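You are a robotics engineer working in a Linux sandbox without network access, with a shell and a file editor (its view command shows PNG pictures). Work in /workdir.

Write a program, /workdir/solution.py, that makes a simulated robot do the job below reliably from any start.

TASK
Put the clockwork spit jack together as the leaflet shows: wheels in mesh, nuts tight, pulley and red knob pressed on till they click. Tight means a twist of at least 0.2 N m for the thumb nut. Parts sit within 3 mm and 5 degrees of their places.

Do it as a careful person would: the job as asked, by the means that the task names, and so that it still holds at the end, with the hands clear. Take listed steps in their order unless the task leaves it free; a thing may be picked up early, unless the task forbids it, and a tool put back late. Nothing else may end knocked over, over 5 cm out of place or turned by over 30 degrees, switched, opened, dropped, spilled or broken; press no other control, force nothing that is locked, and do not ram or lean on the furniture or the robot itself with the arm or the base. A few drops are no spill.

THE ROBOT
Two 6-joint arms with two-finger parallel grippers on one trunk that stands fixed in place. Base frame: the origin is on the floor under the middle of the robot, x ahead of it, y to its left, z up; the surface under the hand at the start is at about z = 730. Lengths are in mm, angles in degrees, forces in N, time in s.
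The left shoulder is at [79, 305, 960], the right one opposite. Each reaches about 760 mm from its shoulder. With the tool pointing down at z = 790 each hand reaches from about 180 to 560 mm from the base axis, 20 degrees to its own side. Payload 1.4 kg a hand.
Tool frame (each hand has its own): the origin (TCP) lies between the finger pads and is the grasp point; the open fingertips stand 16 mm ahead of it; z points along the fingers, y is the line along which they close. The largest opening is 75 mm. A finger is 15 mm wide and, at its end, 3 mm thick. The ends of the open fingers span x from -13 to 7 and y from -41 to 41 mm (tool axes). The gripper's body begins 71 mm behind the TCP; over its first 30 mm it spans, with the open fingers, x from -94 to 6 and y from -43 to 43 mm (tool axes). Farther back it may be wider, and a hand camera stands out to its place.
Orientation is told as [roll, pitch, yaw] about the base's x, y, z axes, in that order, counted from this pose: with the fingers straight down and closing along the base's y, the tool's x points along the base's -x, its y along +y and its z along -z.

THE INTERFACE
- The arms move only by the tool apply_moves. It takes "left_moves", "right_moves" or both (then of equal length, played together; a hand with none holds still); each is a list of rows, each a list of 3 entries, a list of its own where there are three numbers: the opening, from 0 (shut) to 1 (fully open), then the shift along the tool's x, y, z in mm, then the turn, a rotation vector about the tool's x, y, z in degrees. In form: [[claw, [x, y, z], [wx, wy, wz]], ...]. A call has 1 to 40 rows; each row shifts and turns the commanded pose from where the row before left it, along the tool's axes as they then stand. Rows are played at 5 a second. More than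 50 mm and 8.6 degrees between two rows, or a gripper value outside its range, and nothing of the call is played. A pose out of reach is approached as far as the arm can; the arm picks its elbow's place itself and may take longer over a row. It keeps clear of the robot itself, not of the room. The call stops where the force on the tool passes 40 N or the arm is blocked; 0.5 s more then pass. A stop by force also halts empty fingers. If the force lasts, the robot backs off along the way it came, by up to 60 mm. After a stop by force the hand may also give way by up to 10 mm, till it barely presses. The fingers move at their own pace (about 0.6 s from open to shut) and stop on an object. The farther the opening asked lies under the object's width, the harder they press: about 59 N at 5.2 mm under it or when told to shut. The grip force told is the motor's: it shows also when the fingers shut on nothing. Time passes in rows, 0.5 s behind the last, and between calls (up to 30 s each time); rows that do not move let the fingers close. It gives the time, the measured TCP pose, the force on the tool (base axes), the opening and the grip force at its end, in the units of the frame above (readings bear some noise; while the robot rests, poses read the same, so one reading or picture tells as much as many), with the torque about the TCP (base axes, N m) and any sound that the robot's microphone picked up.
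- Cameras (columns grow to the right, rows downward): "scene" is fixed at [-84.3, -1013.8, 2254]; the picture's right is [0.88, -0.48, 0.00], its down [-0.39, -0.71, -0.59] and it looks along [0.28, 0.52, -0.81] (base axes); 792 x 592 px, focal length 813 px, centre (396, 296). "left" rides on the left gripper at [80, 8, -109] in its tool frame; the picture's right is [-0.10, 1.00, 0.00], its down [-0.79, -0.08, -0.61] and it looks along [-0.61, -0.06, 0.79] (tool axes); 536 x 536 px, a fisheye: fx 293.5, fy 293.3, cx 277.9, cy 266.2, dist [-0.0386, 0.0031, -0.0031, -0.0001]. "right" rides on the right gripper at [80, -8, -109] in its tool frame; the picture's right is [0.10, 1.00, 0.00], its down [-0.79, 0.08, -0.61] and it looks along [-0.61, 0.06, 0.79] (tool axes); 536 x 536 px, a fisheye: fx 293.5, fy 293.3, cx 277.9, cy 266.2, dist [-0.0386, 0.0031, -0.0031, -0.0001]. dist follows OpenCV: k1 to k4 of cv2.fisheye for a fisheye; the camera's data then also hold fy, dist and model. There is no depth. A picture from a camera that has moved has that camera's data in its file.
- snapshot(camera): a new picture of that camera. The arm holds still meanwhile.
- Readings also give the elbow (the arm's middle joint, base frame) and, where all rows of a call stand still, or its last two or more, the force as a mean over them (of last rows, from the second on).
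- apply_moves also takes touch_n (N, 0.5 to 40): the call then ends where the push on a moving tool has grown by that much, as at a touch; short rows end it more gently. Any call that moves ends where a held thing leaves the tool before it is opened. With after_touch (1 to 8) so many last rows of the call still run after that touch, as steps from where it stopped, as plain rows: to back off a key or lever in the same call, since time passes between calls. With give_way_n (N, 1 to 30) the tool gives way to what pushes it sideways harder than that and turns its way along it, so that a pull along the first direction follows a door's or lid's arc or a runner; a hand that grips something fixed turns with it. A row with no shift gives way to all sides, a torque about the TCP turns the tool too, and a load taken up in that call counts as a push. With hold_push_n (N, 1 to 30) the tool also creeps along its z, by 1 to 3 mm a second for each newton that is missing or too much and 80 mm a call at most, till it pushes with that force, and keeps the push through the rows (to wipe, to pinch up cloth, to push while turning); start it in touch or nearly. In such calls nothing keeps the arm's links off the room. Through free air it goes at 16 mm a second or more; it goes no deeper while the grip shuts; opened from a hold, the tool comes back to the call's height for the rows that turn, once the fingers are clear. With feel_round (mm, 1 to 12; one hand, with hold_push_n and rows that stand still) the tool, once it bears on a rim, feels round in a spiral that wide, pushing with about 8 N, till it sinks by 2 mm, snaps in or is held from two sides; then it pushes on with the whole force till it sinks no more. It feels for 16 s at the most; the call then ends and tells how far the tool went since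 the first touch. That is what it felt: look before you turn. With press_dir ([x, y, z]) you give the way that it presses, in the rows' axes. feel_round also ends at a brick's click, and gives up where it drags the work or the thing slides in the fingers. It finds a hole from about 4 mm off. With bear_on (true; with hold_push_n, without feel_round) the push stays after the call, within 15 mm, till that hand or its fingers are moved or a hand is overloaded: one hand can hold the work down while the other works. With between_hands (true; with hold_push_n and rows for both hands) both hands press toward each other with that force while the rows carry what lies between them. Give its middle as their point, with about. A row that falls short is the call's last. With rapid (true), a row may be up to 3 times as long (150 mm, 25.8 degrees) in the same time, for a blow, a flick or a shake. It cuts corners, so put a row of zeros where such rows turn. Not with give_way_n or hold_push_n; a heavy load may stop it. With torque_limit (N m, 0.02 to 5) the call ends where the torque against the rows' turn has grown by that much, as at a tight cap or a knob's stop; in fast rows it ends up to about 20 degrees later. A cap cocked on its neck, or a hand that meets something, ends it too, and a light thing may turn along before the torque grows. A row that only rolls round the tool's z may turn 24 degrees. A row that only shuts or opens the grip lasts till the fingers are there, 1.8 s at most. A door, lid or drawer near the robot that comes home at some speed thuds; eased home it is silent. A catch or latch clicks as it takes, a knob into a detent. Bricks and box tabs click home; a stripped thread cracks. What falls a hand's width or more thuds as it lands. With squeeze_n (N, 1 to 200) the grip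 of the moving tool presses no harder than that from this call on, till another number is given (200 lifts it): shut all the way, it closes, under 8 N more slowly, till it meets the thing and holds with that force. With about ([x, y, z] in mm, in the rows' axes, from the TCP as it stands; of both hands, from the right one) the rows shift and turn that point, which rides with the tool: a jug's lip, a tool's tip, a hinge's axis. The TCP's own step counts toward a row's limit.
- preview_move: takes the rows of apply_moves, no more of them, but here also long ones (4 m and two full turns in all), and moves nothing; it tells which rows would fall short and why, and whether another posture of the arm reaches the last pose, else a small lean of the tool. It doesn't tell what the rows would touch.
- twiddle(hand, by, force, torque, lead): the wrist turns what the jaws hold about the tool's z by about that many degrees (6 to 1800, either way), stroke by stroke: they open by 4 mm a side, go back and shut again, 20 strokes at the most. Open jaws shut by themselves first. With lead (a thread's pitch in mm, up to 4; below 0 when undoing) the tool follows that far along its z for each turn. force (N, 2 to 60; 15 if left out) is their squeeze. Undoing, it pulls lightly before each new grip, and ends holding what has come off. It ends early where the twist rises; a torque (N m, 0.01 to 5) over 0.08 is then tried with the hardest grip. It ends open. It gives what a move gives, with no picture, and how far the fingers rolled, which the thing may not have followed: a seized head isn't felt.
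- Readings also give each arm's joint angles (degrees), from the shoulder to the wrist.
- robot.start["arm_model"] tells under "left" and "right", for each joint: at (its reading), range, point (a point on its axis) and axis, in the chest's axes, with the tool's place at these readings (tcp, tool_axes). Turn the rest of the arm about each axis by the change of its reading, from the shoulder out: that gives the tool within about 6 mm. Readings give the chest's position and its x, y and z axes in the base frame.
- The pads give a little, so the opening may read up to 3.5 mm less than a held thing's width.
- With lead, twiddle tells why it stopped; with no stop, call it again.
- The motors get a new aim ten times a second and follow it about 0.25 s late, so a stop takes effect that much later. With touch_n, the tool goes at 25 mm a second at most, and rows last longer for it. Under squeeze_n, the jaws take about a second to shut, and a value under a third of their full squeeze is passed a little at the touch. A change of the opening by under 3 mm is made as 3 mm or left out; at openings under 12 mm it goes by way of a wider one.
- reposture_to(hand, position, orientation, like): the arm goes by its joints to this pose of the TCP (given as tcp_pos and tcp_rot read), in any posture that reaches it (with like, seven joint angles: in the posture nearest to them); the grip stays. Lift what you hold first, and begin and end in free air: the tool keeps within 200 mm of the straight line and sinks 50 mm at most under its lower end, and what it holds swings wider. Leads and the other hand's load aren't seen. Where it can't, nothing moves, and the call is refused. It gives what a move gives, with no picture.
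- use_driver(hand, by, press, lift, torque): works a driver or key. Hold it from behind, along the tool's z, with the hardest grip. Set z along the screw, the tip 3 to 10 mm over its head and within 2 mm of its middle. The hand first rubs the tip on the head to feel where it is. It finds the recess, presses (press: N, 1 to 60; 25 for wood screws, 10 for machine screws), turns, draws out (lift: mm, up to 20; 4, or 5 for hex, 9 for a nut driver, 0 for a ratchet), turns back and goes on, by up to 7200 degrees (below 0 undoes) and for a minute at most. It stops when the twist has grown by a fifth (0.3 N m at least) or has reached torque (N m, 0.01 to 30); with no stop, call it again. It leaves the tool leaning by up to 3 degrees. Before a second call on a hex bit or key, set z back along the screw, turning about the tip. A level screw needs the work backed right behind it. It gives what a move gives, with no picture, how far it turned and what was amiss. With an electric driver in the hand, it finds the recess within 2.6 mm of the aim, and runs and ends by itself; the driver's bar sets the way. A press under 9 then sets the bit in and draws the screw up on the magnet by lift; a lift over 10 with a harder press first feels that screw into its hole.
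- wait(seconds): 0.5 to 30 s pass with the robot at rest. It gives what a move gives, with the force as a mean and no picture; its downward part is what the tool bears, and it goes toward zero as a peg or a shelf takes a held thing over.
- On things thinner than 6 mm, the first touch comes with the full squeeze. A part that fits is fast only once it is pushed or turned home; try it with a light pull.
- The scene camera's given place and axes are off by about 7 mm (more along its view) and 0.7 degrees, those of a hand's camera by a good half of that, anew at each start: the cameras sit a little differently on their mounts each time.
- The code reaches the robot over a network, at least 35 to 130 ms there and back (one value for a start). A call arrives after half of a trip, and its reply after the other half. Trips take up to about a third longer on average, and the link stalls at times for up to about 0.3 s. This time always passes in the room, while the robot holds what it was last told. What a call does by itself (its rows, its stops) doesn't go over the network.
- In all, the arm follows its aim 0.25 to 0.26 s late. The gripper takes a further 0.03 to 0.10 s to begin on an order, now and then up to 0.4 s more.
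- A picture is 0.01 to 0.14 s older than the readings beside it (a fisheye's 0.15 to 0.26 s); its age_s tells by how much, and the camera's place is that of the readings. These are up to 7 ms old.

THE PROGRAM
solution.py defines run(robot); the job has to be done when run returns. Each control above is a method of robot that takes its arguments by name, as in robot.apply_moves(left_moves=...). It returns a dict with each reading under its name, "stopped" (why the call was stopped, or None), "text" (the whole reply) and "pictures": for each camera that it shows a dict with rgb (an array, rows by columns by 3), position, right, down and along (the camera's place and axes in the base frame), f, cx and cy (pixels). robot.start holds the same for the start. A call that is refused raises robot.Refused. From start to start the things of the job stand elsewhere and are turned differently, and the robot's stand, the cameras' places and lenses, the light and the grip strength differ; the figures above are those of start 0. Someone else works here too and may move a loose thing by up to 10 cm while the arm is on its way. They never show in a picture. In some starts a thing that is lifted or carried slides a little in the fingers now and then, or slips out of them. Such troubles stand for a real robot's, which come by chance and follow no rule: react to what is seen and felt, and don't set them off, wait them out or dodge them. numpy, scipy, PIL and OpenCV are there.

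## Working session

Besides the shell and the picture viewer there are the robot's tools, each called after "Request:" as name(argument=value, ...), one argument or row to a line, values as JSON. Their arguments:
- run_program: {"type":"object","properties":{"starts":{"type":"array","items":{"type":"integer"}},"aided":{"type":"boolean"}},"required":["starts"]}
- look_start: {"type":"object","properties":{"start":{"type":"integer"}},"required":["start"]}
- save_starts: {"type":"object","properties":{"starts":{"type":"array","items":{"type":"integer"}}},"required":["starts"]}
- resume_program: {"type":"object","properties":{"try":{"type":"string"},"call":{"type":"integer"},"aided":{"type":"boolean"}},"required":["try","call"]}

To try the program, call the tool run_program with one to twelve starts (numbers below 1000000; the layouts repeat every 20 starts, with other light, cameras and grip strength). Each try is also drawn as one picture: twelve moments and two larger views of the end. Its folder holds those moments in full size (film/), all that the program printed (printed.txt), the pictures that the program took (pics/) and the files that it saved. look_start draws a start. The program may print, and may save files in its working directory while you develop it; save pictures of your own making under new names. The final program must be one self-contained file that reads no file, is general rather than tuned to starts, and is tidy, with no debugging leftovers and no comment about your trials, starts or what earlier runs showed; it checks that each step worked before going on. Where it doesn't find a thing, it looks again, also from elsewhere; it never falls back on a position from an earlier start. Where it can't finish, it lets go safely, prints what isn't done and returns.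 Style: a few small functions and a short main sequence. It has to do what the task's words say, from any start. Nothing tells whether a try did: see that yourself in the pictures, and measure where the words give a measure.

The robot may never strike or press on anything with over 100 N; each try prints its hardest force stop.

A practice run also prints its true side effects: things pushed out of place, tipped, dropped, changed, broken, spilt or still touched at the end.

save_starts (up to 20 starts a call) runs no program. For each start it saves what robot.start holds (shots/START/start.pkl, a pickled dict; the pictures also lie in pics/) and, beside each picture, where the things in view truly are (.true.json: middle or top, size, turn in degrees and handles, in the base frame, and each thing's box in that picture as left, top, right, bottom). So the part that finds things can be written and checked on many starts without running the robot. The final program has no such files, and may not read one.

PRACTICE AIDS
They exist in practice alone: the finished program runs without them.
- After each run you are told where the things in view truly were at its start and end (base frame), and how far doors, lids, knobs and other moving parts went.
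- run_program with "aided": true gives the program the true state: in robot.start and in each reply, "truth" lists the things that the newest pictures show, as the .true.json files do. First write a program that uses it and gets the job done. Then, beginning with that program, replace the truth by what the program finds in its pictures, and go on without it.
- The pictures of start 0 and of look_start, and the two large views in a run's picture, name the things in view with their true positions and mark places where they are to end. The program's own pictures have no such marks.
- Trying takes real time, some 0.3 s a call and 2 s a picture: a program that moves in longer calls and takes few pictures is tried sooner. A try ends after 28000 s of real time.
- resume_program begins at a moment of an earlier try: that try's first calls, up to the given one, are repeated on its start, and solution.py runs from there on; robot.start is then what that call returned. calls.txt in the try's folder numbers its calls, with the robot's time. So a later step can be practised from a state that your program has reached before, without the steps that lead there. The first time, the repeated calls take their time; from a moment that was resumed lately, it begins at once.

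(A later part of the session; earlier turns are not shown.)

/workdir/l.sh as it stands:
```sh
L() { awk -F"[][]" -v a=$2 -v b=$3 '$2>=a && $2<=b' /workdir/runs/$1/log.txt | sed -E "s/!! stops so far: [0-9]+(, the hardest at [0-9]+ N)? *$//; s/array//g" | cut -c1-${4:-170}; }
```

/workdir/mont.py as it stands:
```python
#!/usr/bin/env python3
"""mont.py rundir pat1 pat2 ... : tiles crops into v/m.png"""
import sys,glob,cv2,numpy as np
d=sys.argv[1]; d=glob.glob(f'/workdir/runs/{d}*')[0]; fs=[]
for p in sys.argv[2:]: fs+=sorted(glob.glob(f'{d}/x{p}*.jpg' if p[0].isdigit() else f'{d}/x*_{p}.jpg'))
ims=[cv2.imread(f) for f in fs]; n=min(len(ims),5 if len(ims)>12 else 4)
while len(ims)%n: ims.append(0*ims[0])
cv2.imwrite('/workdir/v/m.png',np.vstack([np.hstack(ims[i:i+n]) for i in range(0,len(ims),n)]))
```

```bash
cd /workdir && python3 mont.py 043_start31 0911 0947 0950 0957 0962 0972 0987; sed -n 1,60p src/65_plan.py; cat src/27_kinds.py src/25_models.py
```

```text
# ---------------------------------------------------------------- choosing grasps

Stop = namedtuple("Stop", "poses extra rise final")    # poses to put a part in next, and what each costs from there on
TO_WRIST = unit(np.array([-44.0, 0, -215]))    # a push along this line doesn't bend the wrist
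REGRASP = 4.0    # what one more move costs
FREE = 55        # the least radius of a free spot
SITE = np.array([310, 0])    # where both hands work with ease
LEDGES = [(ARBOR[0] - 20, 0, PLATE + 23.5), (15, 0, DECK), (-88, 13, DECK)]    # on the barrel and on the bridge


def hardship(arm, relief, grasps, poses, rise, pushed=False, least=-1.0):
    """How awkward each of the grasps is with the part at each of the poses."""
    tools = poses[None] @ np.array([grasp.T for grasp in grasps])[:, None]
    cost = np.full(tools.shape[:2], np.inf)
    for width in {grasp.width for grasp in grasps}:
        ok = np.array([grasp.width == width for grasp in grasps])[:, None] & (tools[..., 2, 2] < -0.3) & (np.abs(tools[..., 2, 1]) < 0.55)
        ok[ok] = carry_all(tools[ok], WRIST.corners[::2])[..., 2].min(1) > TABLE_TOP + 6
        ease = np.minimum(arm.ease(tools[ok]), arm.ease(pose([0, 0, rise]) @ tools[ok]) + 2)
        ok[ok] = ease > 4
        ease, tool = ease[ease > 4], tools[ok]
        room = relief.hand_room(tool, width + GAPS[0])
        room[room < 1] = np.maximum(room[room < 1], np.minimum(relief.hand_room(tool[room < 1], width + GAPS[-1]), 2) / 2 - 0.5)
        aslant = (25 if pushed else 1) * (1 - (tool[:, 2, :3] @ TO_WRIST) ** 2)
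        cost[ok] = np.where(room >= least, (12 / ease) ** 2 + 2 / np.maximum(room, 1) + 3 * np.maximum(1 - room, 0) + aslant + 8 * tool[:, 2, 1] ** 2, np.inf)
    return cost + sum(REGRASP * (np.linalg.norm((tools - T) * [1, 1, 1, 0.02], axis=(2, 3)) < 0.7) for T in arm.shunned)


def taking(bench, relief, kind, poses):
    """For each arm and grasp: what it costs to take a part at the best of some poses that are all the same, and that pose."""
    cost = np.concatenate([hardship(arm, relief, kind.grasps, poses, 25) for arm in bench.arms])
    return cost.min(1) + np.tile([grasp.flaw for grasp in kind.grasps], 2), poses[cost.argmin(1)]


def leaving(bench, relief, kind, stop):
    """For each arm and grasp, what it costs to put a part at a stop."""
    return np.concatenate([hardship(arm, relief, kind.grasps, stop.poses, stop.rise, stop.final) + stop.extra for arm in bench.arms]).min(1)


def resting(shape, spot, R):
    """The pose in which a thing with these axes touches down with its middle over the spot."""
    middle = R @ shape.middle
    return pose([spot[0] - middle[0], spot[1] - middle[1], spot[2] - (shape.corners @ R[2]).min()], R)


def rests(bench, thing, spots, lying, risk=0.0):
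    """Stops on the spots: upright or nearly; if lying, also as the part lies now, and a disc on its edge."""
    kind, yaws, relief = thing.kind, [turn(UP, yaw) for yaw in range(0, 360, 30)], bench.relief(without=thing)
    axes = yaws[:max(1, 12 // len(kind.spins))]
    if lying:
        axes = axes + [yaw @ thing.T[:3, :3] for yaw in yaws if not upright(thing.T, 40)]
        axes = axes + [yaw @ ON_EDGE for yaw in yaws if kind.lean and thing.T[2, 2] < -0.5]
    for spot, R in product(spots, axes):
        tilts = [tilt for tilt in (0, -15, 15, -30, 30) if abs(tilt) <= kind.lean]
        spins = [spin for spin in kind.spins[:, :3, :3] if R[2, 2] > 0.7 or abs((R @ spin)[2, 1]) < 0.3 or len(kind.spins) < 5]
        poses = [resting(kind.shape, spot, R @ spin @ turn([0, 1, 0], tilt)) for tilt in tilts for spin in spins]
        if kind.shape.radius < FREE or relief.room(raised(poses[0], 8.5)[None], kind.shape.skin(5.0))[0] >= 8:
            yield Stop(np.array(poses), np.repeat(risk + (spot[2] < MAT_TOP - 1) + np.abs(tilts) / 10, len(spins)), 25, False)


def free_spots(bench, thing):
# ---------------------------------------------------------------- the parts, and how they can be held

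Grasp = namedtuple("Grasp", "T width flaw")    # the tool's pose in the part's axes, the width held, and what speaks against it
Hold = namedtuple("Hold", "low high width floor azimuths at flaw", defaults=(0, [0], (0, 0), 0))    # an upright band that the pads may take
PAD_POINTS = np.array([[2.0, 0, 13.5], [2, 0, 11], [0, 0, 7], [-1, 0, 2]])
FINGERS_DOWN = np.diag([-1.0, 1.0, -1.0])
ROUND = range(0, 360, 10)


def leaning(azimuth, pitch):
    """The tool's axes with the fingers pointing so far off straight down, toward the azimuth."""
    return turn(UP, azimuth) @ turn([0, 1, 0], -pitch) @ FINGERS_DOWN


class Kind:
    """A sort of part. Spins are the turns about its axis that change nothing, and flip is such a turn end for end."""

    def __init__(self, name, shape, weight, holds, spins=ROUND, flip=None, lean=0):
        self.name, self.shape, self.weight, self.holds, self.flip = name, shape, weight, holds, flip
        self.lean = lean    # degrees off upright from which it still drops on its foot
        self.spins = np.array([pose(R=turn(UP, angle)) for angle in spins])
        self.twins = self.spins if flip is None else np.concatenate([self.spins, flip @ self.spins])

    def nearest(self, T, like):
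        """T at the spin and flip that come nearest to another pose."""
        T = T if self.flip is None or T[:3, 2] @ like[:3, 2] > 0 else T @ self.flip
        M = inverse(T) @ like
        angle, period = np.degrees(np.arctan2(M[1, 0] - M[0, 1], M[0, 0] + M[1, 1])), 360 / len(self.spins)
        return T @ pose(R=turn(UP, angle if len(self.spins) == len(ROUND) else round(angle / period) * period))

    def apart(self, A, B):
        """How far two poses lie apart, in millimetres and degrees."""
        A = self.nearest(A, B)
        return np.linalg.norm(carry(A, self.shape.middle) - carry(B, self.shape.middle)), np.linalg.norm(gap(A, B)[3:])

    @cached_property
    def grasps(self):
        found, tip = [], fingers(0).corners[fingers(0).corners[:, 2] > 0]
        skin = self.shape.skin(2.5 if self.weight < 3 else 5.0)
        for (rank, hold), pitch, pad in product(enumerate(self.holds), range(-140, 141, 10) if self.weight < 3 else range(-20, 61, 10), PAD_POINTS):
            R, middle = leaning(0, pitch), (hold.low + hold.high) / 2
            clear = max(middle, hold.floor + 2 - ((tip - pad) @ R[2]).min())    # a height at which the fingertips keep off the floor
            for height in {clear, middle} if abs(pitch) > 40 and clear > middle + 2 else {clear}:
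                line = pad + np.outer(np.arange(hold.low, hold.high, 0.5) - height, R[2])
                contact = 0.5 * (fingers(0).distance(line + [0, 1, 0]) < 0).sum()
                for azimuth in hold.azimuths if contact >= 4 else []:
                    T = pose([*hold.at, height], leaning(azimuth, pitch)) @ pose(-pad)
                    points = carry(inverse(T), skin)
                    if fingers(round(hold.width) + 5).distance(points).min() > 1 and WRIST.distance(points).min() > 5:
                        found.append(Grasp(T, hold.width, hold.flaw + 0.3 * rank + 6 / contact + pad[2] / 20 + 1.5 * (pad[2] > 12)))
        return found


OVER = turn([1, 0, 0], 180)
frame = Kind("frame", FRAME, 12.3, [Hold(28, 58, 6, 22, ROUND[::2], PINS[0])], [0])
barrel = Kind("spring barrel", BARREL, 2.0, [Hold(34, 55, 16, 26)], lean=15)
large_wheel = Kind("large wheel", LARGE_WHEEL, 1.0, [Hold(37, 55, 15.6, 33), Hold(55, 69, 9.8, 55)])
small_wheel = Kind("small wheel", SMALL_WHEEL, 0.7, [Hold(38, 55, 15.6, 39), Hold(8, 24, 12.6)])
fly = Kind("fly", FLY, 0.5, [Hold(43, 55, 12.4, 43.5, (0, 180)), Hold(43, 55, 42.4, 0, (90, 270)), Hold(8, 30, 12.4, 0, ROUND[::2])], (0, 180))
pillar = Kind("pillar", PILLAR, 0.5, [Hold(28, 56, 15.6), Hold(49, 56, 15.8), Hold(22, 34, 15.2)], flip=pose([0, 0, 56], OVER))
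bridge = Kind("bridge", BRIDGE, 3.0, [Hold(0, 4.9, 37.3, -12, (0, 180), (-22, 0.2)), Hold(4.9, 26.2, 9.6, 5, (80, 90, 100, 260, 270, 280), BELL_POST, 3)], [0])
nut = Kind("thumb nut", NUT, 0.4, [Hold(4, 15, 25.2, 1)], lean=15)
ratchet = Kind("ratchet", RATCHET, 0.3, [Hold(0, 9, 31.6, 0, (0, 30, 60))], range(0, 360, 90), lean=30)
pawl = Kind("pawl", PAWL, 0.1, [Hold(0, 9, 12, 0, (0, 180, 20, 200, -20, 160, 40, 220)), Hold(0, 9, 28.3, 0, (90, 270), (8.1, 0), 2)], [0], lean=15)
key = Kind("key", KEY, 0.3, [Hold(25, 38, 4.6, 25, (0, 180)), Hold(0, 20, 12.4, 0, (0, 90, 180, 270)), Hold(26, 36, 44.8, 0, (90, 270))], (0, 180))
pulley = Kind("pulley", PULLEY, 0.1, [Hold(0, 13, 30.2)], lean=30)
bell = Kind("bell", BELL, 0.8, [Hold(19.6, 30.4, 15.8, 19.5), Hold(0, 8, 49)], lean=30)
knob = Kind("red knob", KNOB, 0.05, [Hold(0, 12, 13.2)], lean=15)

# A part's place in the frame's axes. Lead is how far it goes down from its peg's tip, sink how much of that it goes unforced,
# and catch how far off the tip it still slips over it.
Seat = namedtuple("Seat", "kind at height lead sink catch yaws", defaults=[7, 1.7, (0,)])
SEATS = [Seat(barrel, ARBOR, PLATE, 81.5), Seat(large_wheel, PINS[0], PLATE, 46), Seat(small_wheel, PINS[1], PLATE, 46),
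         Seat(fly, PINS[2], PLATE, 46, yaws=range(0, 180, 15)), *[Seat(pillar, at, PLATE, 72.2) for at in STUDS],
         Seat(bridge, (0, 0), DECK - 4.9, 25), *[Seat(nut, at, DECK, 11.3, 5) for at in STUDS],
         Seat(ratchet, ARBOR, DECK, 21, catch=1.0), Seat(pawl, PAWL_PIN, DECK, 13, yaws=(-25,)), Seat(key, ARBOR, DECK + 9, 12, catch=0.8),
         Seat(pulley, PINS[0], DECK + 1.5, 8.5, 6.5), Seat(bell, BELL_POST, DECK + 4, 19), Seat(knob, BELL_POST, DECK + 34, 5.8, 4.5)]
TABLE_TOP, MAT_TOP = 730.0, 742.0
TABLE_HALF = np.array([355, 590])    # how far the table goes from the mat's middle
PLATE = 13.0    # height of the frame's plate top over its feet
STUDS = [(-88.0, 40.0), (-88.0, -40.0), (90.0, 0.0)]
ARBOR, PINS = (-52.9, 0.0), [(-12.8, 9.0), (18.3, -6.9), (46.9, 5.0)]

FRAME = Shape(rounded(block(-107.1, 107.3, -57.4, 57.2, 7.6, 12.4, BLACK)), block(-25.3, 49.6, -51.8, -38.3, 12.4, 12.7, BRASS),
              *[lathe([2.7, 12.4, 2.7, 84.5, 1.3, 86.2], STEEL, at, sides=12) for at in STUDS],
              *[lathe([3, 12.4, 3, 57.7, 1.6, 60.1], STEEL, at, sides=12) for at in PINS],
              lathe([4, 12.4, 4, 74.5], STEEL, ARBOR, sides=12), block(ARBOR[0] - 3, ARBOR[0] + 3, -3, 3, 74.5, 94.4, STEEL))
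PEGS = [(-97.7, -267.1, 6), (-97.7, -208.5, 6), (-97.7, -151, 6), (-29.4, -321.6, 9.5), (-96.7, 159.7, 7), (-96.7, 217.7, 7), (-96.7, 279.9, 13),
        (-96.7, 335.4, 13), (-96.7, 390.5, 13), (-34.5, 418.6, 13), (-29.4, 354.7, 13), (-24.4, 272.2, 13), (-4.4, 180, 13)]
BLOCKS = (40.6, -324.3, 12)    # where the bridge lies on its two blocks
MAT_SHAPE = Shape(rounded(block(-124.2, 124.2, -440, 440, -10, -0.2, MAT)), *[unseen(block(12, 70, y - 6, y + 6, 0, 12, PEG)) for y in (-393, -236)],
                  *[rounded(lathe([2.5, 0, 2.5, height - 1, 1.5, height], PEG, (x, y), sides=8)) for x, y, height in PEGS])
LEAFLET = Shape(stack([[[x, y, z] for x, y in [(front, -500), (300, -500), (300, 500), (front, 500)]] for front, z in ((160, 0), (250, 300))], MAT))
UNSEEN = Shape(block(250, 700, -700, 700, TABLE_TOP, 840, MAT))    # the room that things may take before they are found
PLATFORM = Shape(block(140, 164, -440, 440, 800, 895, BLACK))    # the front of the robot's own
DECK = PLATE + 56 + 4.9    # height of the bridge's top
PAWL_PIN, BELL_POST = (-80.1, -8.1), (44.5, 0.0)
ON_EDGE = turn([1, 0, 0], 90)


def wheel(inner, root, tip, low, high):
    return [lathe([root, low, root, high], BRASS, sides=28), hole(inner, high), unseen(lathe([tip, low + 1, tip, high - 1], BRASS, solid=False))]


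def saw(tip, root, height):
    outline = [radius * turn(UP, 30 * k + lead)[:, 0] for k in range(12) for radius, lead in ((root, -1), (tip, 0))]
    return stack([np.add(outline, z * UP) for z in (0, height)], BLUE, solid=False)


BARREL = Shape(lathe([26.3, 0, 26.3, 18], BLACK, sides=28), lathe([29.4, 18, 29.4, 23.5], BRASS, sides=28), lathe([8, 23.5, 8, 55], STEEL),
               hole(4, 55), unseen(lathe([34, 19, 34, 23], BRASS, solid=False)))
LARGE_WHEEL = Shape(lathe([6.3, 0, 6.3, 27], STEEL), unseen(lathe([10.5, 18, 10.5, 24], STEEL)), *wheel(19, 23.3, 28, 27, 31),
                    lathe([7.8, 31, 7.8, 55], BRASS), lathe([4.9, 55, 4.9, 69, 3.6, 71], STEEL))
SMALL_WHEEL = Shape(lathe([6.3, 0, 6.3, 34], STEEL), unseen(lathe([10.5, 26, 10.5, 32], STEEL)), *wheel(15, 19.3, 24, 34, 38),
                    lathe([7.8, 38, 7.8, 55], BRASS))
FLY = Shape(lathe([6.2, 0, 6.2, 43], STEEL), unseen(lathe([10.5, 33, 10.5, 40], STEEL)), lathe([6.2, 43, 6.2, 55], BRASS),
            block(6.2, 21.2, -0.9, 0.9, 43, 55, COPPER), block(-21.2, -6.2, -0.9, 0.9, 43, 55, COPPER))
PILLAR = Shape(lathe([7.9, 0, 7.9, 5, 6.3, 7, 6.3, 14, 7.6, 28, 6.3, 42, 6.3, 49, 7.9, 51, 7.9, 56], STEEL), hole(3.3, 56), hole(3.3, 0, facing=-1))
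BRIDGE = Shape(block(-102, -72.1, -51.8, 51.8, 0, 4.9, BRASS), block(-72.1, 104.3, -18.4, 18.9, 0, 4.9, BRASS),
               *[hole(3.5, 4.9, at) for at in STUDS], hole(4.5, 4.9, ARBOR), hole(5.9, 4.9, PINS[0]),
               lathe([2.5, 4.9, 2.5, 16.5, 1.3, 18], STEEL, PAWL_PIN, sides=12), lathe([4.8, 4.9, 4.8, 26.2], STEEL, BELL_POST, sides=12),
               lathe([2.9, 26.2, 2.9, 43.5, 1.5, 45.2], STEEL, BELL_POST, sides=12))
NUT = Shape(lathe([7.4, 0, 7.4, 4], BRASS), lathe([12.6, 4, 12.6, 15], BRASS), hole(3, 15), hole(3.8, 0, facing=-1))
RATCHET = Shape(saw(15.8, 13.2, 9), unseen(lathe([13, 0, 13, 9], BLUE)), hole(3.7, 9, sides=4), hole(3.7, 0, facing=-1, sides=4))
PAWL = Shape(lathe([6, 0, 6, 9], STEEL), slab([(4, -4), (22.3, -1.5), (22.3, 1.5), (4, 4)], 0, 9, STEEL), hole(2.9, 9), hole(2.9, 0, facing=-1))
KEY = Shape(lathe([6.2, 0, 6.2, 20, 4, 24], BLACK), *[ring(9, 2.3, pose([x, 0, 31.2], ON_EDGE), BLACK) for x in (-11.1, 11.1)])
PULLEY = Shape(lathe([15.1, 0, 15.1, 1.2, 10.5, 6.5, 15.1, 11.8, 15.1, 13], BEECH, sides=24), hole(5, 0, facing=-1))
BELL = Shape(lathe([24.7, 0, 24.2, 5, 22.7, 10, 19, 15, 12.5, 18.5, 7.9, 19.6], BRONZE, sides=28), lathe([7.9, 19.6, 7.9, 30.4], BRONZE), hole(3.1, 30.4))
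KNOB = Shape(lathe([6.6, 0, 6.6, 12, 4.4, 14.8, 1.8, 15.7], RED), hole(3, 0, facing=-1))

# A finger from root to tip: height along the tool's z, far and near side (x), inner and outer face (y).
FINGER_RINGS = [(-63.7, -75, 8.5, 5.0, 23.6), (-51.2, -54.5, 9.2, 1.8, 21.7), (-12.6, -26, 8.0, 0.4, 6.7), (9, -8, 7.5, 0, 3.3),
                (16, -2.8, 6.8, 0, 2.5)]
PALM = Shape(block(-100, 12, -66, 66, -130, -61, FINGER))
WRIST = Shape(block(-96, 9, -62, 62, -105, -61, FINGER), lathe([45, -260, 45, -105], FINGER, (-44, 0), sides=8),
              block(0, 70, -20, 20, -150, -115, FINGER), block(62, 106, -28, 28, -140, -95, FINGER))


@cache
def fingers(opening, margin=0.0):
    """Both fingers in the tool's axes, thicker by a margin on all sides."""
    return Shape(*[stack([[[x, side * (opening / 2 + y), z + margin * (z > 0)]
                           for x, y in [(far - margin, inner - margin), (near + margin, inner - margin),
                                        (near + margin, outer + margin), (far - margin, outer + margin)][::side]]
                          for z, far, near, inner, outer in FINGER_RINGS], FINGER) for side in (1, -1)])
```

View /workdir/v/m.png

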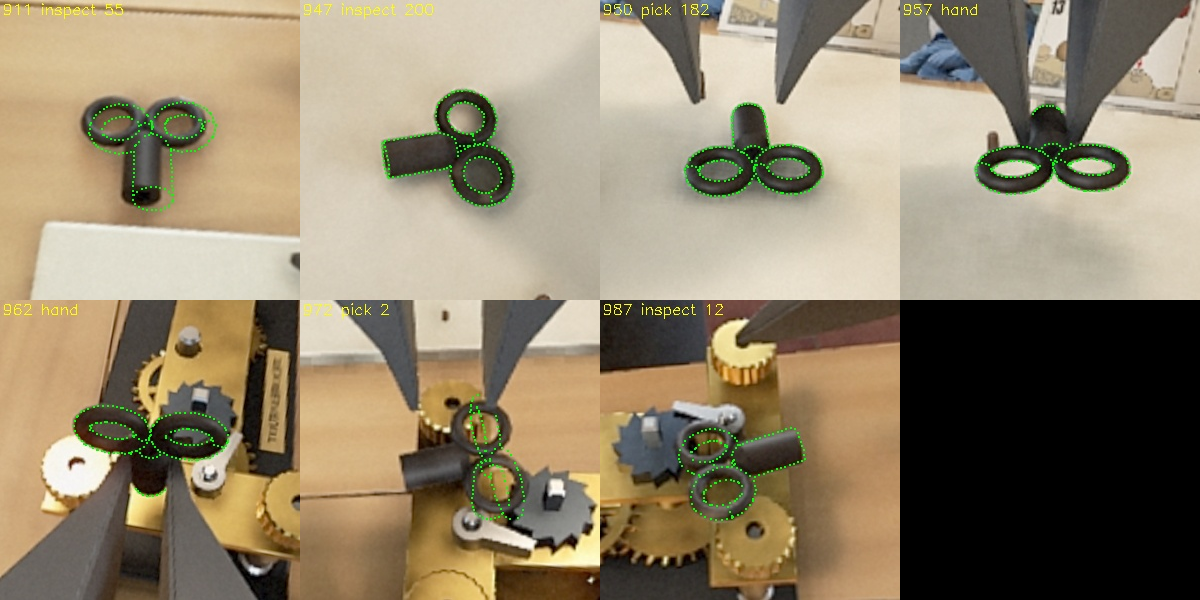

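```bash
cd /workdir && . ./l.sh; L 043_start34 901 1000 200 | grep -E "##" | head -40; L 043_start38 833 927 200 | grep -E "##" | head -40; ls runs/043_start31/pics | grep -E "^(9[0-9][0-9]|8[0-9][0-9])_.*png" | head -50
```

```text
[901] ## jack 0.51 [-0.5  0.3  1.3 -0.1  0.   0.2]
[901] ## height pawl 1 [(0.35, -0.2), (0.22, 2.7), (0.24, 6.8), (0.19, 8.0), (0.11, 11.2)] [ 0.4 -0.2 -0.2  0.1  0.1 -0.3]
[901] ## ===== s13 clock 2091.5 cpu 140 MB 433 04:02
[914] ## inspect key 62 ((1.8993433139667133, 0.8103051608225154), 101)
[914] ## plan key 101 cost 2.4 26.1 85
[917] ## approach key right 64 [-1.4  1.4 -0.1  0.1  0.3  0.1] 12.4 [ 0.  11.2 10.1] [-0.  -1.   0.2]
[917] ## way in [-1.3  3.8  0. ]
[921] ## at [ 0.6 -0.1  1.7] [ 0.1 -0.3  0.1 -0.2  0.   0. ]
[924] ## in hand (52, ([-1.5,  0.1, -0. ,  0. , -0.2, -0.2])) (45, ([-1.1,  0.1, -0.7,  0. , -0.2, -0.2])) 
[924] ## next False 26.8 101
[928] ## in hand (33, ([-0.1, -0.1,  0.1,  0.1,  0.1, -0.1])) (37, ([-1.8,  0. ,  3.2,  0.1, -1. , -0. ])) 
[930] ## down [-1.  -0.5  2.1 -0.1  0.2  0. ] [-2.2 -0.1  8.1]
[946] ## inspect key 129 ((1.5581227978255765, 1.1261470052281637), 101)
[946] ## plan key 101 cost 7.4 10.4 85
[950] ## approach key right 194 [-0.2  2.2  0.1  0.9  0.3 -0. ] 44.8 [ -0.  -12.   37.5] [ 0.   0.9 -0.3]
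[950] ## way in [0. 0. 0.]
[957] ## at [ 1.2  0.1 -2.4] [-0.3  0.5 -0.2 -0.8 -0.  -0.1]
[960] ## in hand (200, ([ 2.3,  0.3,  0.8, -0.1,  0.2, -0. ])) (195, ([ 1.4,  0.4,  2.7, -0.1, -1.7, -0. ])) 
[960] ## next False 10.4 0
[964] ## in hand (36, ([ 0.1,  0.4, -0.2, -0.1,  0. ,  0.6])) (49, ([ -5.6,   0.3,  10.1,  -0.2, -16.3,   0.2])) 
[966] ## down [ 1.8  2.3  1.   0.9 -0.9  0.3] [ 0.7 -0.5  2.9]
[969] ## plan key 0 cost 1.2 0.2 1
[976] ## approach key left 36 [ 1.1 -2.3 -0.   0.  -0.   2. ] 4.6 [-1.3  0.  43.9] [ 0.2  0.  -1. ]
[976] ## way in [0. 0. 0.]
[979] ## at [ 0.5 -0.9  1.3] [-0.1 -0.2  0.  -0.1 -0.1 -0. ]
[982] ## in hand (27, ([-0.4,  0. ,  0.1,  0.1, -0.3,  0.2])) (29, ([-1.1, -0.1,  1.6,  0.1, -0.5,  0.2])) 
[982] ## next True 0.3 0
[982] ## next True 0.3 0
[985] ## in hand (18, ([-0.4, -0.2,  0.3, -0.1, -0.4, -0.1])) (20, ([-0.3, -0.3,  0.5, -0.1, -3.1, -0.4])) 
[985] ## jack 0.51 [ 0.9 -2.7 -0.3  0.1 -0.1  0.2]
[989] ## tap [0. 0.] 0.0 [ 0.9 -1.5  0.3] [ 1.7 -1.3  6.8] 0.0
[994] ## tap [0. 0.] 0.3 [-0.5  0.1 -7.6] [-0.3 -0.9 -1.3] 1198.43
[995] ## slide 0 [0. 0.] -4 [-0.  -0.4  0. ] [-0.2 -0.1  0.2] [-0.7 -0.1  6. ]
[995] ## end [-0.  -0.4  0.  -0.2 -0.1  0.2]
[999] ## jack 0.49 [-0.6 -0.6  0.3 -0.  -0.1 -0.1]
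[999] ## height key 1 [(0.44, -0.3), (0.4, 1.3), (0.32, 5.4), (0.23, 8.6), (0.21, 12.0)] [ 0.1  0.1 -0.3 -0.1  0.1 -0.4]
[999] ## ===== s14 clock 2310.1 cpu 155 MB 433 04:04
[833] ## jack 0.56 [-1.   1.4  0.3 -0.1 -0.2  0.1]
[833] ## height pawl 1 [(0.41, 0.3), (0.32, 1.8), (0.11, 5.9), (0.2, 8.9), (0.18, 11.3)] [ 0.5  0.1  0.3 -0.   0.1 -0.1]
[833] ## ===== s13 clock 1843.2 cpu 138 MB 400 04:00
[846] ## inspect key 79 ((0.8733428910091192, 0.589686701376858), 100)
[846] ## plan key 100 cost 2.6 26.8 85
[849] ## approach key right 79 [-0.1  1.   0.  -0.1  0.2  0.3] 12.4 [ 0.  11.2 10.1] [-0.  -1.   0.2]
[849] ## way in [-0.1  4.   0. ]
[854] ## at [-0.6  1.2  0.5] [-0.  -0.4  0.2  0.1 -0.1 -0.1]
[857] ## in hand (51, ([-2.1, -0.1, -0.4,  0. ,  0.1, -0. ])) (53, ([-3.1, -0.1,  1.2,  0. , -0.3, -0.1])) 
[857] ## next False 27.2 100
[860] ## in hand (55, ([-0. , -0. , -0.1,  0. ,  0.1, -0. ])) (55, ([ 0. , -0. , -0.1,  0. ,  0.2, -0. ])) 
[862] ## down [-3.6  0.7  1.2  0.   1.  -0. ] [-1.8  1.   6.2]
[877] ## inspect key 201 ((2.0413475057892514, 0.7706200229953325), 100)
[877] ## plan key 100 cost 10.8 10.4 85
[881] ## approach key right 285 [-2.2  1.5  0.  -0.2 -0.1 -0.1] 44.8 [ 0.  12.  37.5] [-0.  -0.9 -0.3]
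[881] ## way in [0. 0. 0.]
[887] ## at [ 0.9 -0.6 -2.2] [ 0.1  0.   0.  -0.9  0.1 -0. ]
[890] ## in hand (227, ([ 0.3,  0.4,  0.5, -0.2, -0.2,  0.8])) (232, ([ 0.1,  0.4,  1. , -0.2, -0.6,  0.8])) 
[890] ## next False 10.4 0
[895] ## in hand (36, ([ 0. ,  0.2,  0. , -0.1,  0. ,  0.2])) (44, ([-2.6,  0.6,  5.4, -0.2, -7.5,  0.6])) 
[897] ## down [ 2.   2.2 -0.5  0.6 -0.8  0.4] [-0.6  0.   1.9]
[900] ## plan key 0 cost 1.3 0.2 1
[907] ## approach key left 51 [-0.5 -2.6 -0.  -0.  -0.   1.8] 4.6 [-1.3  0.  43.9] [ 0.2  0.  -1. ]
[907] ## way in [0. 0. 0.]
[910] ## at [0.7 0.  1.2] [ 0.  -0.  -0.1  0.  -0.   0. ]
[913] ## in hand (44, ([-0.4, -0. , -0.3,  0. , -0.2,  0.2])) (39, ([-0.1, -0. , -0.9,  0.1, -0.4,  0.3])) 
[913] ## next True 0.3 0
[913] ## next True 0.3 0
[916] ## in hand (26, ([ 0. , -0.2, -0.1, -0.2, -0.3, -0.2])) (26, ([-0.2, -0.2,  0.6, -0.1,  1. , -0. ])) 
[916] ## jack 0.57 [-0.4 -1.1  1.5 -0.3  0.1  0.1]
[918] ## tap [0. 0.] -0.0 [-1.   0.8 -1.4] [0.8 0.9 5.2] 0.01
[922] ## tap [ 0.  -0.5] -1.1 [ -0.4  -0.8 -10.6] [ 0.4 -0.9  0.9] 3752.54
[923] ## slide 0 [0. 0.] -4 [-0.2 -0.8 -1.4] [ 0.1 -0.1  0. ] [-0.3  0.3  4.5]
[923] ## end [-0.2 -0.8 -1.4  0.1 -0.1  0. ]
[927] ## jack 0.56 [-0.2 -0.2  0.4 -0.3 -0.  -0.1]
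[927] ## height key 1 [(0.52, -0.2), (0.44, 1.2), (0.37, 5.5), (0.37, 8.5), (0.34, 12.2)] [-0.3  0.  -0.2 -0.1  0.4  0.3]
[927] ## ===== s14 clock 2025.8 cpu 153 MB 400 04:01
[927] ## plan pulley 0 cost 2.1 0.7 1
878_right.png
883_left.png
891_left.png
894_left.png
904_left.png
907_left.png
918_left.png
921_left.png
924_left.png
927_left.png
931_left.png
941_left.png
944_left.png
958_left.png
964_right.png
968_right.png
971_right.png
974_right.png
979_right.png
985_right.png
989_right.png
```

```bash
cd /workdir && cat src/40_arm.py ck.py t/common.py
```

```text
# ---------------------------------------------------------------- the arms

JOINTS = [0, 1, 3, 4, 5, 6]
FRICTION = np.array([0.32, 0.42, 0.45, 0.37, 0.35, 0.36])   # degrees that a joint trails its command
REACH_FRICTION = np.array([0, 0.0013, 0, 0, 0, 0])          # and more for each millimetre that the hand reaches out
PLAY = np.array([0.2, 0.05, 0.0, 0.0, 0.06, 0.03])          # degrees that a link trails its motor
SAG = np.array([0.0, 0.055, 0.06, 0.35, 0.45, 0.0])         # degrees that a joint gives to each N m
STIFFNESS = np.radians([80, 80, 80, 10, 10, 10])            # N m for each degree that a joint is off its command
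STRETCH = 22    # degrees that the elbow stays bent
TRUNK = nudged(np.eye(4), np.array([0, 0, 0, 0, -0.66, 0]), 960 * UP)    # the trunk leans back a little, which no reading tells


class Stuck(Exception):
    """A step that cannot be done as things stand."""


class Slipped(Stuck):
    """A part has left the fingers."""


class Arm:
    """One arm, steered by true poses: fault holds its joint offsets and its camera's place on the mount."""

    def __init__(self, robot, side):
        self.robot, self.side = robot, side
        model, chest = robot.start["arm_model"][side], robot.start["chest position"]
        self.zero, self.limits = np.array(model["at"])[JOINTS], np.array(model["range"])[JOINTS]
        self.pivots, self.axes = carry(TRUNK, np.add(model["point"], chest))[JOINTS], unit(model["axis"] @ TRUNK[:3, :3].T)[JOINTS]
        self.tip = TRUNK @ pose(np.add(model["tcp"], chest), Rotation.from_matrix(np.transpose(model["tool_axes"])).as_matrix())
        self.base = self.pivots[0]
        self.fault, self.slack, self.q, self.claw = np.zeros(12), np.zeros(6), self.zero, 1.0
        self.thing, self.held, self.push = None, None, 0.0    # what the hand holds, its pose in the tool's axes, and a push on it
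        self.wish, self.shunned = None, []    # wish is the tool's pose that a step is after; those that failed are shunned
        self.note(robot.start)
        self.slack, self.lead, self.bias, self.aim = np.zeros(6), np.zeros(6), np.zeros(6), self.q
        self.picture = robot.start["pictures"][side]
        self.lens = inverse(self.chain(self.q)[0]) @ TRUNK @ View(self.picture).told

    @property
    def joints(self):
        return self.q + self.slack

    @property
    def part(self):
        """The pose of what the hand holds."""
        return self.tool() @ self.held

    @property
    def load(self):
        return self.thing and (self.thing.shape, self.held)

    def chain(self, q):
        """The tool's pose at these joint angles, with each joint's axis and a point on it."""
        R, shift, axes, pivots = np.eye(3), np.zeros(3), np.zeros((6, 3)), np.zeros((6, 3))
        for i, angle in enumerate(np.radians(q - self.zero)):
            axes[i], pivots[i] = R @ self.axes[i], R @ self.pivots[i] + shift
            R = R @ cv2.Rodrigues(self.axes[i] * angle)[0]
            shift = pivots[i] - R @ self.pivots[i]
        return pose(shift, R) @ self.tip, axes, pivots

    def rates(self, q, point=None):
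        """The tool's pose, and how a point riding with it shifts and turns for a degree of each joint."""
        T, axes, pivots = self.chain(q)
        return T, np.vstack([np.radians(np.cross(axes, (T[:3, 3] if point is None else point) - pivots)).T, axes.T])

    def bend(self, q, fault):
        """How much farther the joints truly stand than they read."""
        T, axes, pivots = self.chain(q)
        middles = np.vstack([pivots[:1], (pivots[1:-1] + pivots[2:]) / 2, [carry(T, [-40, 0, -90])]])
        weights = np.triu(np.tile([0, 1.4, 1.0, 0.45, 0.4, 0.7], (6, 1))) * 9.81e-3
        arms = weights @ middles - weights.sum(1)[:, None] * pivots
        return fault[:6] + SAG * (axes[:, 1] * arms[:, 0] - axes[:, 0] * arms[:, 1])

    def tool(self, q=None, fault=None):
        q = self.joints if q is None else q
        return self.chain(q + self.bend(q, self.fault if fault is None else fault))[0]

    def mount(self, fault=None):
        return nudged(self.lens, (self.fault if fault is None else fault)[6:])

    def joints_for(self, poses):
        """The joint angles at which the chain ends in each of the poses."""
        (e1, n, _, _, e5, e6), (p1, p2, p3, p4, p5, p6) = self.axes, self.pivots
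        wrist, M = p6 + e6 * ((p5 - p6) @ e6), poses @ inverse(self.tip)
        goal = M[:, :3, :3] @ wrist + M[:, :3, 3]
        yaw = spun(e1, wrist - p1, goal - p1)
        goal, ahead, aside = (spin(e1, -yaw, v) for v in (goal - p1, M[:, :3, :3] @ e6, M[:, :3, :3] @ e5))
        pitch = spun(n, e5, np.cross(n, ahead) * np.sign(np.cross(n, e6) @ e5))
        lean = spun(e5, e6, spin(n, -pitch, ahead))
        roll = spun(e6, e5, spin(e5, -lean, spin(n, -pitch, aside)))
        upper, fore, span = (v - (v @ n)[..., None] * n for v in (p3 - p2, p4 - p3, goal + p1 - p2 - spin(n, pitch, wrist - p4)))
        cosine = ((span ** 2).sum(1) - upper @ upper - fore @ fore) / (2 * np.linalg.norm(upper) * np.linalg.norm(fore))
        elbow = np.degrees(np.arccos(np.clip(cosine, -1, 1))) * np.sign(spun(n, upper, fore)) - spun(n, upper, fore)
        shoulder = spun(n, upper + spin(n, elbow, fore), span)
        return wrap(self.zero + np.c_[yaw, shoulder, elbow, pitch - shoulder - elbow, lean, roll])

    def ease(self, poses):
        """By how many degrees the joints keep off their limits at each of these true poses; the wrist bends less on a stretched arm."""
        true = self.joints_for(poses)
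        read = true - self.fault[:6] - SAG * [0, 5, 3, 1, 0, 0]
        return np.c_[np.minimum(true, read) - self.limits[:, 0] - [0, 0, STRETCH, 0, 0, 0], self.limits[:, 1] - np.maximum(true, read),
                     64 + 0.45 * true[:, 2] - true[:, 3]].min(1)

    def solve(self, T):
        """The readings at which the tool truly stands at T."""
        if self.ease(T[None])[0] < -2:
            raise Stuck("a pose is out of reach")
        q = self.joints_for(T[None])[0]
        here, J = self.rates(q)
        q = q + np.linalg.solve(J.T @ J + 0.01 * np.eye(6), J.T @ gap(T, here))
        return q - self.bend(q, self.fault)

    def note(self, reply):
        """Takes in the readings of a reply."""
        if self.thing:
            self.thing.clicked |= "snap" in reply["text"] or "click" in reply["text"]
        read = TRUNK @ pose(reply[self.side + "_tcp_pos"],
                            Rotation.from_euler("xyz", reply[self.side + "_tcp_rot"], degrees=True).as_matrix() @ FINGERS_DOWN)
        rough = np.array(reply[self.side + "_joint angles"])[JOINTS]
        here, J = self.rates(rough)
        self.shift_to(rough + np.linalg.solve(J.T @ J + np.eye(6), J.T @ gap(read, here)))
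        self.width = reply[self.side + "_gripper_width"]
        self.force, self.torque = (np.array(reply[self.side + name]) for name in ("_wrist_force", "_torque"))

    def shift_to(self, q):
        self.slack = np.clip(self.slack - (q - self.q), -PLAY, PLAY)
        self.q = q

    def anchor(self):
        """Gives the command anew as a whole pose, since rows are steps from the last one and any stop of either arm shifts that."""
        T = inverse(TRUNK) @ self.chain(self.aim)[0]
        orientation = Rotation.from_matrix(T[:3, :3] @ FINGERS_DOWN).as_euler("xyz", degrees=True)
        with suppress(self.robot.Refused):
            self.note(self.robot.reposture_to(hand=self.side, position=T[:3, 3].tolist(), orientation=orientation.tolist(),
                                              like=np.insert(self.q, 2, 0).tolist()))

    def play(self, aims, claw=None, **options):
        """Commands these joint angles one after the other; gives why the arm stopped, if it did."""
        self.claw = self.claw if claw is None else claw
        rows, last = [], self.chain(self.aim)[0]
        for T in (self.chain(q)[0] for q in aims):
            step = gap(T, last)
            count = int(max(np.linalg.norm(step[:3]) / 48, np.linalg.norm(step[3:]) / 8.2)) + 1
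            for _ in range(count):
                rows.append([self.claw, *((step.reshape(2, 3) / count) @ last[:3, :3]).tolist()])
                last = nudged(last, step / count)
        self.aim = aims[-1]
        for first in range(0, len(rows), 40):
            reply = self.robot.apply_moves(**{self.side + "_moves": rows[first:first + 40]}, **options)
            self.note(reply)
            if reply["stopped"] or "out of reach" in reply["text"]:
                self.aim, self.lead = self.q + self.effort(self.q) * (self.width > 1.2), np.zeros(6)
                self.anchor()
                break
        if self.thing and self.width < 1.2:
            raise Slipped(f"the {self.thing.kind.name} has slipped out of the fingers")
        return reply["stopped"]

    def effort(self, q):
        """How far the command has to lie beyond the joints for the hand to bear its load and push it down."""
        if not self.thing:
            return 0
        T, axes, pivots = self.chain(q)
        middle, foot = carry(T @ self.held, [self.thing.shape.middle, np.zeros(3)])
        return np.cross(axes, self.thing.kind.weight * (middle - pivots) - self.push * (foot - pivots))[:, 2] / 1000 / STIFFNESS

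    def follow(self, path, claw=None, free=False, **options):
        """Leads the links along a path of joint angles, each command ahead by the joint's friction; in free air it learns from the miss."""
        here, lead, aims = self.joints, self.lead, []
        friction = FRICTION + PLAY + REACH_FRICTION * np.linalg.norm(self.chain(path[-1])[0][:2, 3] - self.base[:2])
        for q in path:
            way = np.clip((q - here) / 0.08, -1, 1)
            lead = lead * (1 - np.abs(way)) + way * friction
            aims.append(q + lead + self.bias + self.effort(q))
            here = q
        self.lead, stopped = lead, self.play(aims, claw, **options)
        if free and not stopped and np.linalg.norm(gap(self.tool(), self.tool(here))[:3]) < 15:
            self.bias = np.clip(self.bias + 0.4 * (here - self.joints), -1.5, 1.5)
        return stopped

    def line(self, T, step=30.0, start=None, about=np.zeros(3)):
        """Joint angles along the way to T on which a point of the tool goes straight."""
        here, T = (X @ pose(about) for X in (self.tool() if start is None else start, T))
        way = gap(T, here)
        count = int(max(np.linalg.norm(way[:3]), 5 * np.linalg.norm(way[3:])) / step) + 1
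        return [self.solve(nudged(here, way * k / count) @ pose(-about)) for k in range(1, count + 1)]

    def move(self, T, step=30.0, claw=None, **options):
        return self.follow(self.line(T, step), claw, **options)

    def settle(self, T, within=0.5, about=np.zeros(3), tries=4):
        """Repeats the command till a point of the tool rests near its place; gives what is still missing."""
        for k in range(tries + 1):
            miss = carry(T, about) - carry(self.tool(), about)
            if k == tries or np.linalg.norm(miss * [1, 1, 0.5]) < within:
                return miss
            if self.follow([self.solve(T)] * 2, free=True):
                raise Stuck("the hand has met something")

    def relax(self):
        """Stops pushing on whatever the hand touches."""
        self.push, self.lead = 0.0, np.zeros(6)
        self.follow([self.joints])

    def grip(self, opening, **options):
        """Sets the fingers' opening (mm) with the arm at rest."""
        self.play([self.aim], float(np.clip(opening / 75, 0, 1)), **options)

    def look(self):
        return self.own(View(self.robot.snapshot(camera=self.side)["pictures"][self.side]), self.joints, self.width)

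    def imagine(self, T):
        """The view from a pose of the tool, to tell what it would show."""
        view = self.own(View(self.picture), self.joints, 75)
        view.T = T @ self.mount()
        return view

    def own(self, view, q, width):
        """Places a view that this arm took at the given readings."""
        view.arm, view.q, view.width, view.T = self, q, width, self.tool(q) @ self.mount()
        view.masks = [(shape, inverse(self.mount())) for shape in (PALM, fingers(round(width), 0.7))]
        return view
from dev import *
import types,io
say=lambda *a:print('##',*a); snap=lambda *a:None
import dev; dev.say=say; dev.snap=snap
class Upk(pickle.Unpickler):
    def persistent_load(s,k): return SEATS[k[1]] if isinstance(k,tuple) else None if k=='LOG' else getattr(dev,k)
def ck(run,name):
    B=Upk(open(glob.glob(f'/workdir/runs/{run}*')[0]+f'/{name}.pk','rb')).load()[1]
    for a in B.arms: a.wish=None; a.shunned=[]
    return B
def picmap(run):
    d=sorted(glob.glob(f'/workdir/runs/{run}*'))[0]
    ns=[int(l.split()[0]) for l in open(d+'/calls.txt') if 'snapshot' in l]; fs=sorted(glob.glob(d+'/pics/*.png'),key=lambda f:int(os.path.basename(f).split('_')[0]))[3:]
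    return dict(zip(ns[::-1],fs[::-1]))
def pic(B,run,n):
    """view number n (LOG.n after the snapshot) of a run, placed by the arm model"""
    f=picmap(run)[n]; d=json.load(open(f[:-3]+'json')); d['rgb']=cv2.imread(f)[...,::-1].copy()
    arm=B.arms[f.endswith('right.png')]; v=View(d); T=TRUNK@v.told@inverse(arm.lens); q=arm.joints_for(T[None])[0]
    here,J=arm.rates(q); q=q+np.linalg.solve(J.T@J+.01*np.eye(6),J.T@gap(T,here))
    w=([75]+[float(l.split(' w ')[1].split()[0]) for l in open(os.path.dirname(f)+'/../log.txt') if ' w ' in l and '##' not in l and int(l[1:l.index(']')])<=n and l.split()[1]==arm.side[0]])[-1]
    v.n=n; return arm.own(v,q,w)
def pics(B,run,a,b): return [pic(B,run,n) for n in sorted(picmap(run)) if a<=n<=b]
def ck_before(run,n):
    d=glob.glob(f'/workdir/runs/{run}')[0]; name=None
    for l in open(d+'/log.txt'):
        if '=====' in l and int(l[1:l.index(']')])<=n and 'finished' not in l: name=l.split()[3]
    return ck(run+'/..'[:0],name)
def ck(run,name):
    B=Upk(open((glob.glob(f'/workdir/runs/{run}')+glob.glob(f'/workdir/runs/{run}*'))[0]+f'/{name}.pk','rb')).load()[1]
    for a in B.arms: a.wish=None; a.shunned=[]
    return B
import pickle,time,sys,io,glob,traceback,os,resource
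np.set_printoptions(precision=1,suppress=True,linewidth=220,legacy='1.25')
cv2.setNumThreads(1)
G=globals()
class Rec:
    def __init__(s,robot,n=0): s.r=robot; s.start=robot.start; s.Refused=robot.Refused; s.n=n; s.f=open('log.txt','w',buffering=1); s.truth=robot.start.get('truth') or []; G['LOG']=s; s.clock=0
    def say(s,*a): print(f'[{s.n}]',*a,file=s.f)
    def __getattr__(s,name):
        def call(**k):
            try: r=getattr(s.r,name)(**k)
            except s.Refused as e: s.say('!! REFUSED',name,str(e)[:200]); raise
            s.n+=name!='preview_move'
            if r.get('truth'): s.truth=r['truth']
            if name!='snapshot':
                side=k.get('hand') or ('left' if 'left_moves' in k else 'right'); o={a:b for a,b in k.items() if 'moves' not in a} if name!='reposture_to' else 'anchor'; s.clock=r.get('clock')
                extra=[l for l in r['text'].split('\n') if l and 'joints allow' not in l and 'stops so far' not in l and not l.startswith(('left_','right_','clock','chest','truth'))]
                s.say(side[0],len(k.get(side+'_moves',[])),o or '',r.get(side+'_tcp_pos'),'F',r.get(side+'_wrist_force'),'M',r.get(side+'_torque'),'w',r.get(side+'_gripper_width'),r.get(side+'_gripper_force'),'!! '*bool(extra)+' | '.join(extra)[:300])
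            return r
        return call
def say(*a): LOG.say('##',*a)
class Pk(pickle.Pickler):
    def persistent_id(s,o):
        if isinstance(o,(Rec,)): return 'LOG'
        if isinstance(o,Seat): return ('seat',SEATS.index(o))
        if isinstance(o,(type,Shape,Kind)):
            for k,v in G.items():
                if v is o: return k
class Upk(pickle.Unpickler):
    def persistent_load(s,k): return SEATS[k[1]] if isinstance(k,tuple) else G[k]
def keep(name,o):
    o.known=(None,None)
    for a in o.arms: a.picture=dict(a.picture,rgb=np.zeros((536,536,0),np.uint8))
    Pk(open(f'{name}.pk','wb')).dump((LOG.n,o)); say('=====',name,'clock',LOG.clock,'cpu',round(time.process_time()),'MB',resource.getrusage(0).ru_maxrss//1024,time.strftime('%H:%M'))
def back(robot,path):
    Rec(robot); LOG.n,o=Upk(open(path,'rb')).load()
    o.in_vain=0
    for a in o.arms: a.wish=None; a.shunned=[]
    for t in o.things: t.clicked=getattr(t,"clicked",False)
    return o
def snap(v,c,half,things,name):
    c=np.array(c,float); z=unit(c-v.eye); x=unit(np.cross(z,UP)) if abs(z[2])<0.97 else unit(np.cross(v.T[:3,1],z)); y=np.cross(z,x); scale=150/half
    a,b=np.meshgrid((np.arange(300)-150)/scale,(np.arange(300)-150)/scale); im=cv2.remap(v.rgb,v.project(c+a[...,None]*x+b[...,None]*y).astype(np.float32),None,cv2.INTER_CUBIC)
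    im=(255*(im/255)**.65).astype(np.uint8); L=np.linalg.norm(c-v.eye)
    for k,(s,T) in enumerate(things):
        for p in v.trace(s,T,[t for j,t in enumerate(things) if j!=k],2.5)[0]-v.eye:
            u=int(round(p@x/(p@z)*L*scale+150)); w=int(round(p@y/(p@z)*L*scale+150))
            if 0<=u<299 and 0<=w<299: im[w:w+1+(half<60),u:u+1+(half<60)]=[(0,255,0),(255,0,255),(0,255,255),(255,0,0)][k%4]
    cv2.putText(im,f'{LOG.n} {name}',(2,14),0,.5,(255,255,0),1); cv2.imwrite(f'x{LOG.n:04d}_{name.split()[0]}.jpg',im[...,::-1])
    with open('views.pk','ab') as f: pickle.dump((LOG.n,name,v.arm.side,v.q,v.width,v.T,[T for s,T in things],LOG.truth),f)
_persist=persist
def persist(bench,step,*a):
    keep('s%d'%SEATS.index(a[0]) if a else step.__name__,bench); return _persist(bench,step,*a)
_run=run
def run(robot):
    try: _run(Rec(robot))
    except Exception: say('CRASH',traceback.format_exc()); raise
    say('===== finished',LOG.clock,round(time.process_time()),time.strftime('%H:%M'))
def resume(robot,path,last=17):
    B=back(robot,path); name=os.path.basename(path)[:-3]; first=int(name[1:]) if name[0]=='s' else 0
    try:
        if name=='bring_frame': persist(B,bring_frame)
        for seat in SEATS[first:last]: persist(B,fill,seat)
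        keep('s%d'%last,B)
    except Exception: say('CRASH',traceback.format_exc()); raise
    for a in B.arms: B.park(a)
_follow=Arm.follow
def follow_logged(s,path,claw=None,free=False,**o):
    q0,j0,lead0,bias0,aim0=s.q.copy(),s.joints.copy(),s.lead.copy(),s.bias.copy(),s.aim.copy()
    r=_follow(s,path,claw,free,**o)
    with open('arm.pk','ab') as f: pickle.dump((LOG.n,s.side,free,bool(r),q0,j0,lead0,bias0,aim0,np.array(path[-8:]),len(path),s.aim,s.lead,s.q,s.joints,s.thing and s.thing.kind.name,s.force,s.torque),f)
    return r
Arm.follow=follow_logged
```

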